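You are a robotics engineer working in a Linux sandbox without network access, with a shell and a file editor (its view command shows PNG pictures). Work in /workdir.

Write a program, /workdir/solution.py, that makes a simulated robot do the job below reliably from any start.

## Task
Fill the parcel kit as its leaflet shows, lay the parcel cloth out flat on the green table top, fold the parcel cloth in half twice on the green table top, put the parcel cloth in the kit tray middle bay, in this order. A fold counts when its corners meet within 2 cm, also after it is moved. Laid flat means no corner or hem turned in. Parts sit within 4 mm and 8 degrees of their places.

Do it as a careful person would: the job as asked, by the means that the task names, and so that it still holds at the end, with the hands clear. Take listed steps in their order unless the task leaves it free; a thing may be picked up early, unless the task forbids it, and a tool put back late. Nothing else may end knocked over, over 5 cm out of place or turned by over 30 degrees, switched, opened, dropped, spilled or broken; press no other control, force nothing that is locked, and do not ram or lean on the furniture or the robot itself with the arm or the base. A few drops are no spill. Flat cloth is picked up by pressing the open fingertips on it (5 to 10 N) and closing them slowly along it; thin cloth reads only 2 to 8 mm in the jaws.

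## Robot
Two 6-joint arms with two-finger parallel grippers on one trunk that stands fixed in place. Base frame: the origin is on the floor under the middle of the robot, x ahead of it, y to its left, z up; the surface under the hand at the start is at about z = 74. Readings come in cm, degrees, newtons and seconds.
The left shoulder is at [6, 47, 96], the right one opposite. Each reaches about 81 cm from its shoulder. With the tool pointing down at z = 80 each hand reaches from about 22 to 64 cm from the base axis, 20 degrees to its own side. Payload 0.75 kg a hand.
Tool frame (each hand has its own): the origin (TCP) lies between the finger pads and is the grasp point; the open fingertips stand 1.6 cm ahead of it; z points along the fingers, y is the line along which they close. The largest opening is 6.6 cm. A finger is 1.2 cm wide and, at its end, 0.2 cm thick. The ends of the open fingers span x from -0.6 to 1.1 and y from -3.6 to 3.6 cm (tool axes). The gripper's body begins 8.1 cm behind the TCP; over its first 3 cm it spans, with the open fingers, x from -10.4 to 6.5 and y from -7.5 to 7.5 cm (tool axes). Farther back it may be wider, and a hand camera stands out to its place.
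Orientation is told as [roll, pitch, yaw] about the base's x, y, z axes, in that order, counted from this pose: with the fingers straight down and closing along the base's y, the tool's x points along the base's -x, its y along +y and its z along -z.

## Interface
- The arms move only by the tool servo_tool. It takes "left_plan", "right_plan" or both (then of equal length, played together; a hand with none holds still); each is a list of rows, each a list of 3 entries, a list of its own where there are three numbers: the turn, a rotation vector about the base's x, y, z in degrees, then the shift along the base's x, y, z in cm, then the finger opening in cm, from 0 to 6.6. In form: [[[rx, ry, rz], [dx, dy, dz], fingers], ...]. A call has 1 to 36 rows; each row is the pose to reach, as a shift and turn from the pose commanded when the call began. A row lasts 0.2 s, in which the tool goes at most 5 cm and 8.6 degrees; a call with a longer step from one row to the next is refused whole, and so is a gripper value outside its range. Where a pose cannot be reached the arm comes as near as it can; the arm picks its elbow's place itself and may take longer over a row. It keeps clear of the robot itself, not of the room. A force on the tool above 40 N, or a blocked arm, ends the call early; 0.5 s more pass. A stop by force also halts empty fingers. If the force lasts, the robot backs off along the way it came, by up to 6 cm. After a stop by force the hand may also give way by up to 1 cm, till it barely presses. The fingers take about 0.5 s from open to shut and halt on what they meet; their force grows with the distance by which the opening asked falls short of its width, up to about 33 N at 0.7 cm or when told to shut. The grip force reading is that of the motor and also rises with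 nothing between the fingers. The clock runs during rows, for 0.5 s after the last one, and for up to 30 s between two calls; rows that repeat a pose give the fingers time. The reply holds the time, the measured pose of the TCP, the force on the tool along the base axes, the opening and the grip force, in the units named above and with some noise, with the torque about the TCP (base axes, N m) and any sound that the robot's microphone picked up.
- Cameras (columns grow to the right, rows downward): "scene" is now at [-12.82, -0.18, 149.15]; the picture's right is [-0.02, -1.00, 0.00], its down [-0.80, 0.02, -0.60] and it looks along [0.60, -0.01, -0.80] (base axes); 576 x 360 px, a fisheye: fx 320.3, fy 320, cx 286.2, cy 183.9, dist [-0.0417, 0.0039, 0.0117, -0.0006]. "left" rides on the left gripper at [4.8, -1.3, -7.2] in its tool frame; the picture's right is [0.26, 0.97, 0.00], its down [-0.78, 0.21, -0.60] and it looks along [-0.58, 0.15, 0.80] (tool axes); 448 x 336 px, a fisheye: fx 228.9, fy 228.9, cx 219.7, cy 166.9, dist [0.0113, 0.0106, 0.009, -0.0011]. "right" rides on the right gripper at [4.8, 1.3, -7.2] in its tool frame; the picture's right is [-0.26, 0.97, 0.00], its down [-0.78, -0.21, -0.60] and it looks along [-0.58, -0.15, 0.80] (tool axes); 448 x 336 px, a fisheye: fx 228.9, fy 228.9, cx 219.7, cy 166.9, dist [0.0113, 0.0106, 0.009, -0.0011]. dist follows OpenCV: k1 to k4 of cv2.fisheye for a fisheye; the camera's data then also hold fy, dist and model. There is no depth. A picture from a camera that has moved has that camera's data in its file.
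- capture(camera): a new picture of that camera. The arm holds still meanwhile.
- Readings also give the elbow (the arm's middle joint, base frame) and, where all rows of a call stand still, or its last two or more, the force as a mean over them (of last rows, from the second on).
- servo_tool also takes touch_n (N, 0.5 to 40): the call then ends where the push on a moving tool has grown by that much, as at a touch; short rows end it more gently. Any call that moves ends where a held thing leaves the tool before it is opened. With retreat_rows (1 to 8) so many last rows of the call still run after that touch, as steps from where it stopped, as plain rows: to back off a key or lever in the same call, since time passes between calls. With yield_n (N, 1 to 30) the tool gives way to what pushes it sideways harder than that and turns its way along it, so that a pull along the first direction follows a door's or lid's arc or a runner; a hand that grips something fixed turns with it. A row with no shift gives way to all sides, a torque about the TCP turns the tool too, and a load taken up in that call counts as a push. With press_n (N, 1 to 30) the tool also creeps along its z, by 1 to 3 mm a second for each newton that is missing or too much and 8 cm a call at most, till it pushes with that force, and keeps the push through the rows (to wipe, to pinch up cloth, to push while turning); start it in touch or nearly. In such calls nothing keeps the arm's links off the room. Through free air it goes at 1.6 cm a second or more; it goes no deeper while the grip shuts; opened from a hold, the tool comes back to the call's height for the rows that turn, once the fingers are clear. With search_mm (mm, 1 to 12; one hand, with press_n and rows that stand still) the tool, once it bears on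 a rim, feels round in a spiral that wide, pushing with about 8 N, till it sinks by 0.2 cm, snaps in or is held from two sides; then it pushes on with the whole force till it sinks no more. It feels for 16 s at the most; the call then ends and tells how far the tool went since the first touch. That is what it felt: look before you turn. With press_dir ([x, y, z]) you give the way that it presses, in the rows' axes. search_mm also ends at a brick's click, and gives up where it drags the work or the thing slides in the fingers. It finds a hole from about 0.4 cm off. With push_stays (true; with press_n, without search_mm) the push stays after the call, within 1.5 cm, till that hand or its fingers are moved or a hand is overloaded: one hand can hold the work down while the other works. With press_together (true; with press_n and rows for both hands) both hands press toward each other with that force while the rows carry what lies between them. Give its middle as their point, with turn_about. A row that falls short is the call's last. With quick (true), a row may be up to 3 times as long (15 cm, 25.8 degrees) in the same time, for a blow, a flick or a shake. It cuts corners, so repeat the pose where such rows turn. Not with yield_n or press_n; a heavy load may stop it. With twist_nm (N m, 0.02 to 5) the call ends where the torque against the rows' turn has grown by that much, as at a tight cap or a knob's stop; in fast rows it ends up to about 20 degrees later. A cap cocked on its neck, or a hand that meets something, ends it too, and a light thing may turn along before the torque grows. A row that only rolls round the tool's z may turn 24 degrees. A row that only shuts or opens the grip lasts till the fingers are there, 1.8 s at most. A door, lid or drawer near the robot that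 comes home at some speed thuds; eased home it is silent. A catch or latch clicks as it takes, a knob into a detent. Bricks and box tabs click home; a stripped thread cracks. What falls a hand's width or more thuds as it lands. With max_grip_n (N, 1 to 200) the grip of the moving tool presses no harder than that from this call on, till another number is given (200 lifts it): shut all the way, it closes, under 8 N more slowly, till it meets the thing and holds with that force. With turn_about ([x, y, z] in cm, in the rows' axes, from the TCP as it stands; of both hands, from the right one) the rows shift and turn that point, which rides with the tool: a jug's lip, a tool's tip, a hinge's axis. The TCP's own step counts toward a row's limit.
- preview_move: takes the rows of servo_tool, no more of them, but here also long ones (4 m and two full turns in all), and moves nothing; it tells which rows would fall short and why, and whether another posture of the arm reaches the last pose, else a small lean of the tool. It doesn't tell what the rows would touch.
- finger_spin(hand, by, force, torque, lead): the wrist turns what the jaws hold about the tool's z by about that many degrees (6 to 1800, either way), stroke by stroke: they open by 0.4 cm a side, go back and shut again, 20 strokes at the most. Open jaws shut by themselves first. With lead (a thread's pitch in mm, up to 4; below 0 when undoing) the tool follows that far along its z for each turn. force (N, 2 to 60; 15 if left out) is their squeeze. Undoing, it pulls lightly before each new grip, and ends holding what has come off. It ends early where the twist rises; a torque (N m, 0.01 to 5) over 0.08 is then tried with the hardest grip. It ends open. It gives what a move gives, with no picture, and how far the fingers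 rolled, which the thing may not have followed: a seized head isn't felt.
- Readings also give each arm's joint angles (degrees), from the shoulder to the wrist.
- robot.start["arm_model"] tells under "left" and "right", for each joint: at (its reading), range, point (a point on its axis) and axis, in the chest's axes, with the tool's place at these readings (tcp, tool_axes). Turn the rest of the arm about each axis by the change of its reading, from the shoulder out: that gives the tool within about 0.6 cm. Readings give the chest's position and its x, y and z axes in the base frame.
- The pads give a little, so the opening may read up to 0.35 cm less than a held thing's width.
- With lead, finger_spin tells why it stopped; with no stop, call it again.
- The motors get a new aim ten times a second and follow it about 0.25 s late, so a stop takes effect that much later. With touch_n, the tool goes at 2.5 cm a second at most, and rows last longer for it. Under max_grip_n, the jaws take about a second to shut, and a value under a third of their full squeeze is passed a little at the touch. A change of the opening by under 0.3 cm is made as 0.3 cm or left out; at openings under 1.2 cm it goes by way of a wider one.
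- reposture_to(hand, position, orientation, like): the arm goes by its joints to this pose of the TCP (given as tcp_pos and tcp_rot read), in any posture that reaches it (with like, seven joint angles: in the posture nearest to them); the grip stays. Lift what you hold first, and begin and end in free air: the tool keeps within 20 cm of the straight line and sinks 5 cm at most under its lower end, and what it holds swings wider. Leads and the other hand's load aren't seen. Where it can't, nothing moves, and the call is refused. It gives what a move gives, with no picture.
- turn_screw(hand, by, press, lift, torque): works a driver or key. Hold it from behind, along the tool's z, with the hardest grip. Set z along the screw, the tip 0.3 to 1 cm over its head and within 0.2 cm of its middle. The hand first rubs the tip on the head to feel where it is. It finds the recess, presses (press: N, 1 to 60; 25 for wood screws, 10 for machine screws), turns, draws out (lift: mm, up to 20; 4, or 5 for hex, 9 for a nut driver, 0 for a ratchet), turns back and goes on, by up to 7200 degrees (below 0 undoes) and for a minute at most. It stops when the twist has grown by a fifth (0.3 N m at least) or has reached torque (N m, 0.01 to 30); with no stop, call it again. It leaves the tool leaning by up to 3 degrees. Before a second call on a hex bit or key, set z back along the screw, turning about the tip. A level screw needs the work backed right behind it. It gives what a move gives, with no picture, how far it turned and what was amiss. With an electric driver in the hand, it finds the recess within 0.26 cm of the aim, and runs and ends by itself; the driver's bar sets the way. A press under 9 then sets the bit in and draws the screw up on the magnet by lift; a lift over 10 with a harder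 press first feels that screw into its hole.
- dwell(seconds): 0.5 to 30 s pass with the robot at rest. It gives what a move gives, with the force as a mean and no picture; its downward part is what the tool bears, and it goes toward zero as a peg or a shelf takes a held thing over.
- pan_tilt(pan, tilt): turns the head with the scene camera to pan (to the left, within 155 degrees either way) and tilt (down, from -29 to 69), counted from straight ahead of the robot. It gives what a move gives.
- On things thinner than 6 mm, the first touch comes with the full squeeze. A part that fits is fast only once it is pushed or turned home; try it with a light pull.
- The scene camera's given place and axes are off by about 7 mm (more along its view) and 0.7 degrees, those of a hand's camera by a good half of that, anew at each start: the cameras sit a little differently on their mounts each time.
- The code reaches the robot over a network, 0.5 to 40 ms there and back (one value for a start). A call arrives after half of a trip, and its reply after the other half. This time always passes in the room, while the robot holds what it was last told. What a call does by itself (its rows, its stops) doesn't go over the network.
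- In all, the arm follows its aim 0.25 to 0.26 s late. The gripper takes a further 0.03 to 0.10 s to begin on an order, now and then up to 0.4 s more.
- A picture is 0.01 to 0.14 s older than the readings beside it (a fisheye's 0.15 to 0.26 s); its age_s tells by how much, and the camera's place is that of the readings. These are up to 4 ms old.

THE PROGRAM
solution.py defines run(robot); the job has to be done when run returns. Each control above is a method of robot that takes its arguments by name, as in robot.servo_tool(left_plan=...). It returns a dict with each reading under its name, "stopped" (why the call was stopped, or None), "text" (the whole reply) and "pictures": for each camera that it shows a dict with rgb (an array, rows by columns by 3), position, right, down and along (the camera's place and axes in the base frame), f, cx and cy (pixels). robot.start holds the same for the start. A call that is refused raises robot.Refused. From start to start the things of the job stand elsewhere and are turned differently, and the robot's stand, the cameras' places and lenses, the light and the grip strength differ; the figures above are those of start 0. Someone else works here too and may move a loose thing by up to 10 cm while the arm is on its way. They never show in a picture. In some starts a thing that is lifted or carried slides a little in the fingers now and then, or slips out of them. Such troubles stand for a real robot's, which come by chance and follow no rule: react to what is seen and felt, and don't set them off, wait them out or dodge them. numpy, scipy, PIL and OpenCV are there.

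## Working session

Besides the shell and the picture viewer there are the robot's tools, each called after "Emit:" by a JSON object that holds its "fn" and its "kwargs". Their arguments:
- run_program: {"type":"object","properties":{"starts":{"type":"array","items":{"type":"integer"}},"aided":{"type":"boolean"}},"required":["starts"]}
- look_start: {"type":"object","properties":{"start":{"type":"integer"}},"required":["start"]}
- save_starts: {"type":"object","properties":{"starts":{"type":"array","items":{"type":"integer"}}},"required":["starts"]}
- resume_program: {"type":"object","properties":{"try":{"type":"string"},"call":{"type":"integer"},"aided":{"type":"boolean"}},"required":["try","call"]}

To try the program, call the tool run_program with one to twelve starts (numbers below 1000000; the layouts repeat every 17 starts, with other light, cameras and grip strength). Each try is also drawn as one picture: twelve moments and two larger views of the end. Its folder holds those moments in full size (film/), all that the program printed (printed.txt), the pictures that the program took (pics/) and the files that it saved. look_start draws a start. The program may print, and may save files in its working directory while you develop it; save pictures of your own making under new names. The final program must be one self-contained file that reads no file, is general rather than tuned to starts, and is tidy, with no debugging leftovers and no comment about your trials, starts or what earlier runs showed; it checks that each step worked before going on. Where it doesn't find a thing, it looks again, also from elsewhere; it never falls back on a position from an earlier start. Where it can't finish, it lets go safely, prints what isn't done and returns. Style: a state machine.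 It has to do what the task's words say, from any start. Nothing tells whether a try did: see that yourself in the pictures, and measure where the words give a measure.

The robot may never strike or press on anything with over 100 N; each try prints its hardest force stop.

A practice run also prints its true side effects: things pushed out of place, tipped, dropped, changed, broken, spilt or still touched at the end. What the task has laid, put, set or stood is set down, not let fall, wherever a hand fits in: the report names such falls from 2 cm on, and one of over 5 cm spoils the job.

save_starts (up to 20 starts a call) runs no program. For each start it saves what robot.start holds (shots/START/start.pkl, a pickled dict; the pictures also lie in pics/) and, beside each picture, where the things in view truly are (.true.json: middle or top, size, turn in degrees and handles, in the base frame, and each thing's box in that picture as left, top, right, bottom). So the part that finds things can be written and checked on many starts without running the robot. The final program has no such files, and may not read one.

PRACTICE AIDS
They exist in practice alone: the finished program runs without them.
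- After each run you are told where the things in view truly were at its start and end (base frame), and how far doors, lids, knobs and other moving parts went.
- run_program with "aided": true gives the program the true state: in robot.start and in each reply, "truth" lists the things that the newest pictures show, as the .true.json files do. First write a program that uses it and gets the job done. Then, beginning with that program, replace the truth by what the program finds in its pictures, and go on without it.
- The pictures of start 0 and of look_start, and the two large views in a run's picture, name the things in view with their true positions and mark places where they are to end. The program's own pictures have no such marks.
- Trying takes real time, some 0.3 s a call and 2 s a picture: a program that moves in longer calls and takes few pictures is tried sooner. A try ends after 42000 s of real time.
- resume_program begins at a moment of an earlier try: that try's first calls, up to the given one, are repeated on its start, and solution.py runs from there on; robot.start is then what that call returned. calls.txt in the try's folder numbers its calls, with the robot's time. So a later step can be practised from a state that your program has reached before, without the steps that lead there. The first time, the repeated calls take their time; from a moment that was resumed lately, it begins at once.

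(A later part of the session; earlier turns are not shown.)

```bash
cd /workdir && ls && wc -l src/*.py
```

```text
dev
pics
runs
shots
solution.py
src
src_014
src_015
src_016
start0
   326 src/a_base.py
   565 src/b_vision.py
    58 src/c_calib.py
   310 src/d_rig.py
   275 src/e_find.py
   143 src/e_outline.py
   554 src/f_kit.py
   325 src/g_cloth.py
   482 src/h_cloth.py
   151 src/z_job.py
  3189 total
```

```bash
cd /workdir && cat src/g_cloth.py
```

```text
# ---------------------------------------------------------------- handling cloth

LEANS = np.array([np.zeros(3)] + [angle * axis for angle in (12, 24, 36, 48) for axis in ring(12)])
LEANED = np.array([rot(lean) for lean in LEANS])


def trailing(end, away, length, drag, slack=0.0):
    """Stops that lay hanging cloth down so that it trails from just short of end in the direction away.

    Its tail is dragged a little; the slack is piled up halfway along.
    """
    shares, piled = np.array([[1.0, 1.0, 0.75, 0.5, 0.5, 0.25, 0.1], [1, 1, 1, 1, 0, 0, 0]])[..., None]
    length -= slack
    stops = (end + ((length + drag) * shares - 0.09 * length * np.sin(np.pi * shares)) * away
             + (length * shares + slack * piled + 0.7) * Z)
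    stops[0] += 2.5 * Z
    return stops


def upright_yaw(T):
    return heading(swing(T[:3, 2], -Z) @ T[:3, 1]) - 90


def contact(T):
    """The point of the shut fingertips that bears on the table at this pose, in the tool's axes."""
    return PAD - 0.85 * np.clip(T[..., 2, :1] / 0.2, -1, 1) * X


class Grab:
    """A pinch: the open fingertips stand about a point, and the hand moves on by its draw while they shut.

    They close along a heading, give or take the slack; the hand heels over as much as the draw slopes.
    The cloth is then carried through the stops (places for the fingertips, with the hand's spins about
    the vertical) to the landing, a pinch that is undone.
    """

    def __init__(self, point, closing, opening, draw=np.zeros(3), slack=0):
        self.point, self.closing, self.opening, self.draw, self.slack = point, closing, opening, draw, slack
        self.stops, self.spins, self.landing = (), (), None

    @property
    def shut(self):
        return self.point + self.draw

    def attitudes(self, yaw):
        """The orientations of the tool that serve at this yaw, and their costs."""
        pitches = np.arange(-48, 49, 4)
        return swing(self.draw * (1, 1, 0), self.draw) @ tool(yaw, pitches), (pitches / 28) ** 2

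    def widen(self, by):
        """Opens it wider, on the side to which the hand draws; tells how far that moves the shut fingers."""
        by = min(by, OPEN - self.opening)
        shift = by / 2 * unit(self.draw)
        self.point, self.draw, self.opening = self.point + shift, self.draw + shift, self.opening + by
        return 2 * shift


class Brush(Grab):
    """A landing above the cloth, for which the hand may lean any way that keeps the following finger low."""

    def attitudes(self, yaw):
        R = LEANED @ tool(yaw)
        return R, (norm(LEANS) / 28) ** 2 + 12 * np.maximum(0, R[:, :, 2] @ unit(self.draw))


class Ear:
    """A corner whose edges run along and across, with a line that leads into the cloth from so far inside them."""

    PIN = 4.3

    def __init__(self, tip, along, across, angle, margins):
        self.tip, self.along, self.across = tip, along, across
        self.start = tip + np.dot(margins, (along, across))
        self.way = turn(2, angle)[:2, 0] @ (along, across)

    def at(self, depth):
        return self.start + depth * self.way

    def pinch(self, opening, sense=1):
        """Gathers the ear towards the inner finger, or with sense -1 the cloth towards the outer one."""
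        return Grab(self.at(opening / 2), heading(self.way), opening, sense * opening / 2 * self.way)

    def brush(self, depth, layers):
        """Lets go of a pleat at this depth, just above so many layers, and pushes it over outward."""
        gap = 1.8 + 0.2 * layers
        end = self.PIN - OPEN + gap / 2
        return Brush(self.at(end) + dbg.V.get('skim', 0.38) * layers * Z, heading(self.way), gap, (depth - end) * self.way)

    def wipe(self, depth=PIN):
        """Undoing this pinch pins the cloth with the inner finger, and sweeps the outer one lightly over the ear."""
        return Grab(self.at(depth - OPEN / 2), heading(self.way), OPEN, OPEN / 2 * (self.way - dbg.V.get('heel', 0.026) * Z))


class Hands:
    """Pinches cloth with one hand or both, carries it and lays it down."""

    def __init__(self, rig, cloth):
        self.rig, self.cloth = rig, cloth

    @property
    def holding(self):
        return [arm for arm in self.rig.arms if arm.grip == 0 and not arm.load and arm.width > 0.07]

    # ------------------------------------------------------------ planning

    def stances(self, arm, point, yaw):
        """Poses and costs for holding the fingertips at a point."""
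        R = LEANED @ tool(yaw)
        poses = pose(point - R @ PAD, R)
        return poses, (norm(LEANS) / 30) ** 2 + self.rig.effort(arm, poses, poses, 1.5, [self.cloth])

    def footings(self, arm, grab, yaw):
        """For each yaw about this one: that yaw, and poses and costs for the shut fingers."""
        for off in range(-grab.slack, grab.slack + 1, 15):
            R, costs = grab.attitudes(yaw + off)
            poses = pose(grab.point, R) @ pose(-contact(R))
            poses[:, 2, 3] += grab.point[2] - lowest_tip(poses, grab.opening)
            efforts = self.rig.effort(arm, poses, shifted(poses, 5 * Z), grab.opening, [self.cloth])
            if grab.draw.any():
                poses = shifted(poses, grab.draw)
                efforts = np.maximum(efforts, self.rig.effort(arm, poses, poses, 1.5, [self.cloth]))
            yield yaw + off, poses, costs + (off / 25) ** 2 + efforts

    def pinches(self, arm, grab):
        return [entry for flip in (-90, 90) for entry in self.footings(arm, grab, grab.closing + flip)
                if np.isfinite(entry[2]).any()]

    def landings(self, arm, grab, yaw):
        """Poses and costs for undoing this pinch, for a hand that comes with about this yaw."""
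        _, poses, costs = zip(*self.footings(arm, grab, yaw + wrap(grab.closing + 90 - yaw, 180)))
        return np.concatenate(poses), np.concatenate(costs)

    def ease(self, arm, grab):
        return min((costs.min() for _, _, costs in self.pinches(arm, grab)), default=np.inf)

    def courses(self, arm, grab):
        """For each yaw at which the hand can pinch: the poses and costs at the pinch, each stop and the landing."""
        for yaw, poses, costs in self.pinches(arm, grab):
            last = [self.landings(arm, grab.landing, yaw + grab.spins[-1])] if grab.landing else []
            course = [(poses, costs)]
            for stop, spin in zip(grab.stops, grab.spins):
                if all(np.isfinite(costs).any() for _, costs in course + last):
                    course.append(self.stances(arm, stop, yaw + spin))
            if all(np.isfinite(costs).any() for _, costs in course + last):
                yield course + last

    def together(self, choices, before):
        """The cheapest cost and poses, one of each hand's choices, that keep the hands apart."""
        ranked = []
        for arm, (poses, costs) in choices.items():
            if before:
                jumps = np.abs(arm.ik(poses)[0] - arm.ik(before[arm])[0]).max(1)
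                costs = np.where(jumps < 150, costs + norm(poses[:, :3, 2] - before[arm][:3, 2]), np.inf)
            best = np.argsort(costs)[:min(28, np.isfinite(costs).sum())]
            centres, radii = arm.balls(poses[best], 2.5)
            ranked.append([(costs[k], poses[k], (own, radii)) for k, own in zip(best, centres)])
        for entries in sorted(itertools.product(*ranked), key=lambda entries: sum(e[0] for e in entries)):
            if len(entries) == 1 or apart(entries[0][2], entries[1][2]) > 2.0:
                return sum(e[0] for e in entries), {arm: e[1] for arm, e in zip(choices, entries)}
        return np.inf, None

    def plan(self, grabs):
        """The cost, and the hands' poses at the pinch, each stop and the landing."""
        def least(courses):
            return sum(costs.min() * (0.2 if k else 1) for course in courses for k, (_, costs) in enumerate(course))

        best = (np.inf, None)
        options = itertools.product(*(list(self.courses(arm, grab)) for arm, grab in grabs.items()))
        for courses in sorted(options, key=least)[:25]:
            total, plan = 0, []
            for choices in zip(*courses):
                if max(total, least(courses)) < best[0]:
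                    cost, poses = self.together(dict(zip(grabs, choices)), plan and plan[-1])
                    total += cost * (0.2 if plan else 1)
                    plan.append(poses)
            if len(plan) == len(courses[0]) and total < best[0]:
                best = (total, plan)
        return best

    def onward(self, stops, landings=None):
        """The poses that take the hands on through these stops, and to their landings; None if there are none."""
        yaws = {arm: upright_yaw(arm.tcp) for arm in stops}
        steps = [{arm: self.stances(arm, point, yaws[arm]) for arm, point in zip(stops, points)}
                 for points in zip(*stops.values())]
        if landings:
            steps.append({arm: self.landings(arm, grab, yaws[arm]) for arm, grab in landings.items()})
        plan = [{arm: arm.tcp for arm in stops}]
        for choices in steps:
            plan.append(self.together(choices, plan[-1])[1])
            if not plan[-1]:
                return None
        return plan[1:]

    # ------------------------------------------------------------ moving

    def staging(self, arm, T, away):
        """A pose in free air, farther from the other hand, from which the tool glides to T."""
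        poses = np.array([shifted(T, 1.5 * away + back * unit(arm.shoulder - pos(T)) + up * Z)
                          for back, up in ((5, 3), (5, 8), (2.5, 8), (0, 8))] + [T])
        ways = np.array([shifted(T, share * (pos(poses) - pos(T))) for share in (1, 0.7, 0.4)])
        gaps = self.rig.clearance(arm, ways.reshape(-1, 4, 4), alone=True).reshape(3, -1) + [[0], [0.5], [1]]
        return poses[np.where(arm.ik(poses)[1] > 0, np.minimum(gaps.min(0), 2.0), -np.inf).argmax()]

    def hover(self, poses, openings):
        """Brings the hands over these poses, and parks a hand that has none."""
        for arm, opening in openings.items():
            arm.grip = opening
        above = {arm: shifted(T, 5 * Z) for arm, T in poses.items()}
        goals = {arm: arm.park for arm in self.rig.arms if norm(pos(arm.tcp) - pos(arm.park)) > 3} | above
        crowded = len(above) == 2 and apart(*(arm.balls(T, OPEN) for arm, T in above.items())) < 7
        if crowded:
            middle = np.mean([pos(T) for T in above.values()], 0)
            goals = {arm: self.staging(arm, T, unit(pos(T) - middle)) for arm, T in above.items()}
        self.rig.go_all(goals)
        if crowded:
            self.rig.glide({arm: [T] for arm, T in above.items()})

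    def press(self, poses, force):
        """Presses the fingertips down at these poses; gives the poses at which they bear."""
        def push(poses):
            self.rig.must({arm: np.array([arm.pressing(arm.ik(T)[0], share * force) for share in (0, 0.4, 0.8, 1)])
                           for arm, T in poses.items()}, free=False, cloth="pressed")

        self.rig.glide({arm: [shifted(T, 0.3 * Z)] for arm, T in poses.items()}, 0.6, free=False, cloth="held")
        push(poses)
        gaps = {arm: arm.tcp[2, 3] - T[2, 3] for arm, T in poses.items()}
        others = {arm: shifted(poses[arm], (gap - 0.1 * (gap > 0)) * Z) for arm, gap in gaps.items() if abs(gap - 0.05) > 0.25}
        if others:
            push(others)
        log('pressed', [(pos(a.tcp) - pos(T), a.force, a.tcp[2, 1] * 57, a.tcp[2, 0] * 57) for a, T in poses.items()])  # DBG
        return poses | others

    def stroke(self, poses, moves, openings, force):
        """Presses the fingertips down and draws them along, while they slowly go to these openings."""
        poses = self.press(poses, force)
        rows = int(max(abs(openings[arm] - arm.width) for arm in poses) / 0.35) + 1
        shares = np.linspace(0, 1, rows + 1)[1:, None]
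        paths = {arm: np.array([arm.pressing(q, force) for q in arm.ik(shifted(T, shares * moves[arm]))[0]])
                 for arm, T in poses.items()}
        self.rig.must(paths, free=False, openings=openings, cloth="pressed", max_grip_n=200)
        log('stroked', [(pos(a.tcp) - pos(T) - moves[a], a.force, a.width) for a, T in poses.items()])  # DBG

    def lift(self, arms, height):
        """Raises the fingertips to this height, whether or not the pleats stay in them."""
        self.rig.glide({arm: [shifted(arm.tcp, (TABLE + height - lowest_tip(arm.tcp)) * Z)] for arm in arms},
                       0.9, free=False, cloth="held")

    def take(self, grabs, poses, least, force=9):
        """Pinches until each hand holds cloth of at least its given thickness."""
        for attempt in range(4):
            starts = {arm: shifted(T, -grabs[arm].draw) for arm, T in poses.items()}
            self.rig.glide({arm: [shifted(T, Z)] for arm, T in starts.items()})
            self.stroke(starts, {arm: grabs[arm].draw for arm in poses}, dict.fromkeys(poses, 0), force + attempt)
            self.lift(poses, 2.0)
            log('lifted', attempt, [(a.name, grabs[a].opening, a.width) for a in poses]); dbg.shots(self, 'pinched')  # DBG
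            poses = {arm: T for arm, T in poses.items() if arm.width < (least[arm] if attempt < 2 else 0.07)}
            if not poses:
                return
            if any(grabs[arm].draw.any() for arm in poses):
                self.undo(grabs, poses)
            poses = {arm: shifted(T, grabs[arm].widen(0.5)) for arm, T in poses.items()}
            self.rig.fingers({arm: grabs[arm].opening for arm in poses})
        raise Retry("a pinch caught no cloth")

    def carry(self, plan, step=2.0, free=False):
        if not plan:
            raise Retry("the hands cannot carry the cloth that way")
        self.rig.glide({arm: [poses[arm] for poses in plan] for arm in plan[0]}, step, free=free, cloth="held")
        if len(self.holding) < len(plan[0]):
            raise Retry("the cloth has left the fingers")

    def stretch(self, poses):
        """Draws the hands apart along y until the cloth holds them back; tells how far apart they are then."""
        left, right = self.rig.arms
        for _ in range(22):
            poses = {left: shifted(poses[left], 0.8 * Y), right: shifted(poses[right], -0.8 * Y)}
            self.carry([poses], 1.0)
            span = norm(apply(left.tcp, PAD) - apply(right.tcp, PAD))
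            if (poses[left] - poses[right] - left.tcp + right.tcp)[1, 3] > 0.6 or span > 41:
                break
        return span

    def undo(self, grabs, poses):
        """Opens the fingers while they press, which smooths the cloth between them."""
        self.stroke(poses, {arm: -grabs[arm].draw for arm in poses}, {arm: grabs[arm].opening for arm in poses}, 6)
        self.lift(poses, 1.8)

    def lay(self, grabs, plan):
        """Carries the cloth along the plan, undoes the pinches at its end, and draws the hands back."""
        self.carry(plan and plan[:-1] + [{arm: shifted(T, up * Z) for arm, T in plan[-1].items()} for up in (2.4, 0.9)], 1.7)
        dbg.shots(self, 'landing')  # DBG
        if dbg.V.get('plain stow') and len(grabs) == 1: (a, T), = plan[-1].items(); self.rig.must({a: a.line(a.tcp, shifted(T, 0.9 * Z - grabs[a].draw * .4), .5)}, free=False, openings={a: 2.6}, cloth='held'); return self.rig.glide({a: [shifted(a.tcp, 9 * Z)]})  # DBG
        self.undo(grabs, plan[-1])
        self.rig.glide({arm: [shifted(arm.tcp, 7 * Z)] for arm in grabs})

    def flip(self, brushes, poses, pads):
        """Lets go of the pleats, which these points of the fingertips hold, and brushes them over."""
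        landings = {arm: shifted(T, (brushes[arm].shut - apply(T, pads[arm])) * (1, 1, 0)) for arm, T in poses.items()}
        self.carry([{arm: shifted(T, 1.5 * Z) for arm, T in landings.items()}, landings], 1.2)
        log('landed', [pos(a.tcp) - pos(T) for a, T in landings.items()]); dbg.shots(self, 'landing')  # DBG
        self.rig.fingers({arm: brush.opening for arm, brush in brushes.items()}, step=0.8)
        dbg.shots(self, 'opened')  # DBG
        self.rig.glide({arm: [shifted(T, -brushes[arm].draw)] for arm, T in poses.items()}, 0.7, free=False, cloth="held")
        self.lift(poses, 7.0)
        dbg.shots(self, 'skimmed')  # DBG

    def wipe(self, wipes):
        """Makes one wipe or two: at once if the first suits the left hand and the second the right, else in turn."""
        groups = [dict(zip(self.rig.arms, wipes))]
        if len(wipes) < 2 or self.plan(groups[0])[0] > 4:
            groups = [{min(self.rig.arms, key=lambda arm: self.ease(arm, wipe) + norm(pos(arm.tcp) - wipe.point) / 30): wipe}
                      for wipe in wipes]
        for group in groups:
            plan = self.plan(group)[1]
            log('wipe', [a.name for a in group], plan and list(plan[0].values()))  # DBG
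            if plan:
                self.hover(plan[0], dict.fromkeys(group, 0))
                self.undo(group, plan[0])
                self.lift(group, 7.0)
                dbg.shots(self, 'wiped')  # DBG

    def release(self, arms):
        self.rig.fingers({arm: 4.0 for arm in arms}, step=1.5)
        self.rig.glide({arm: [shifted(arm.tcp, 2 * Z), shifted(arm.tcp, 9 * Z)] for arm in arms}, 1.8)
```

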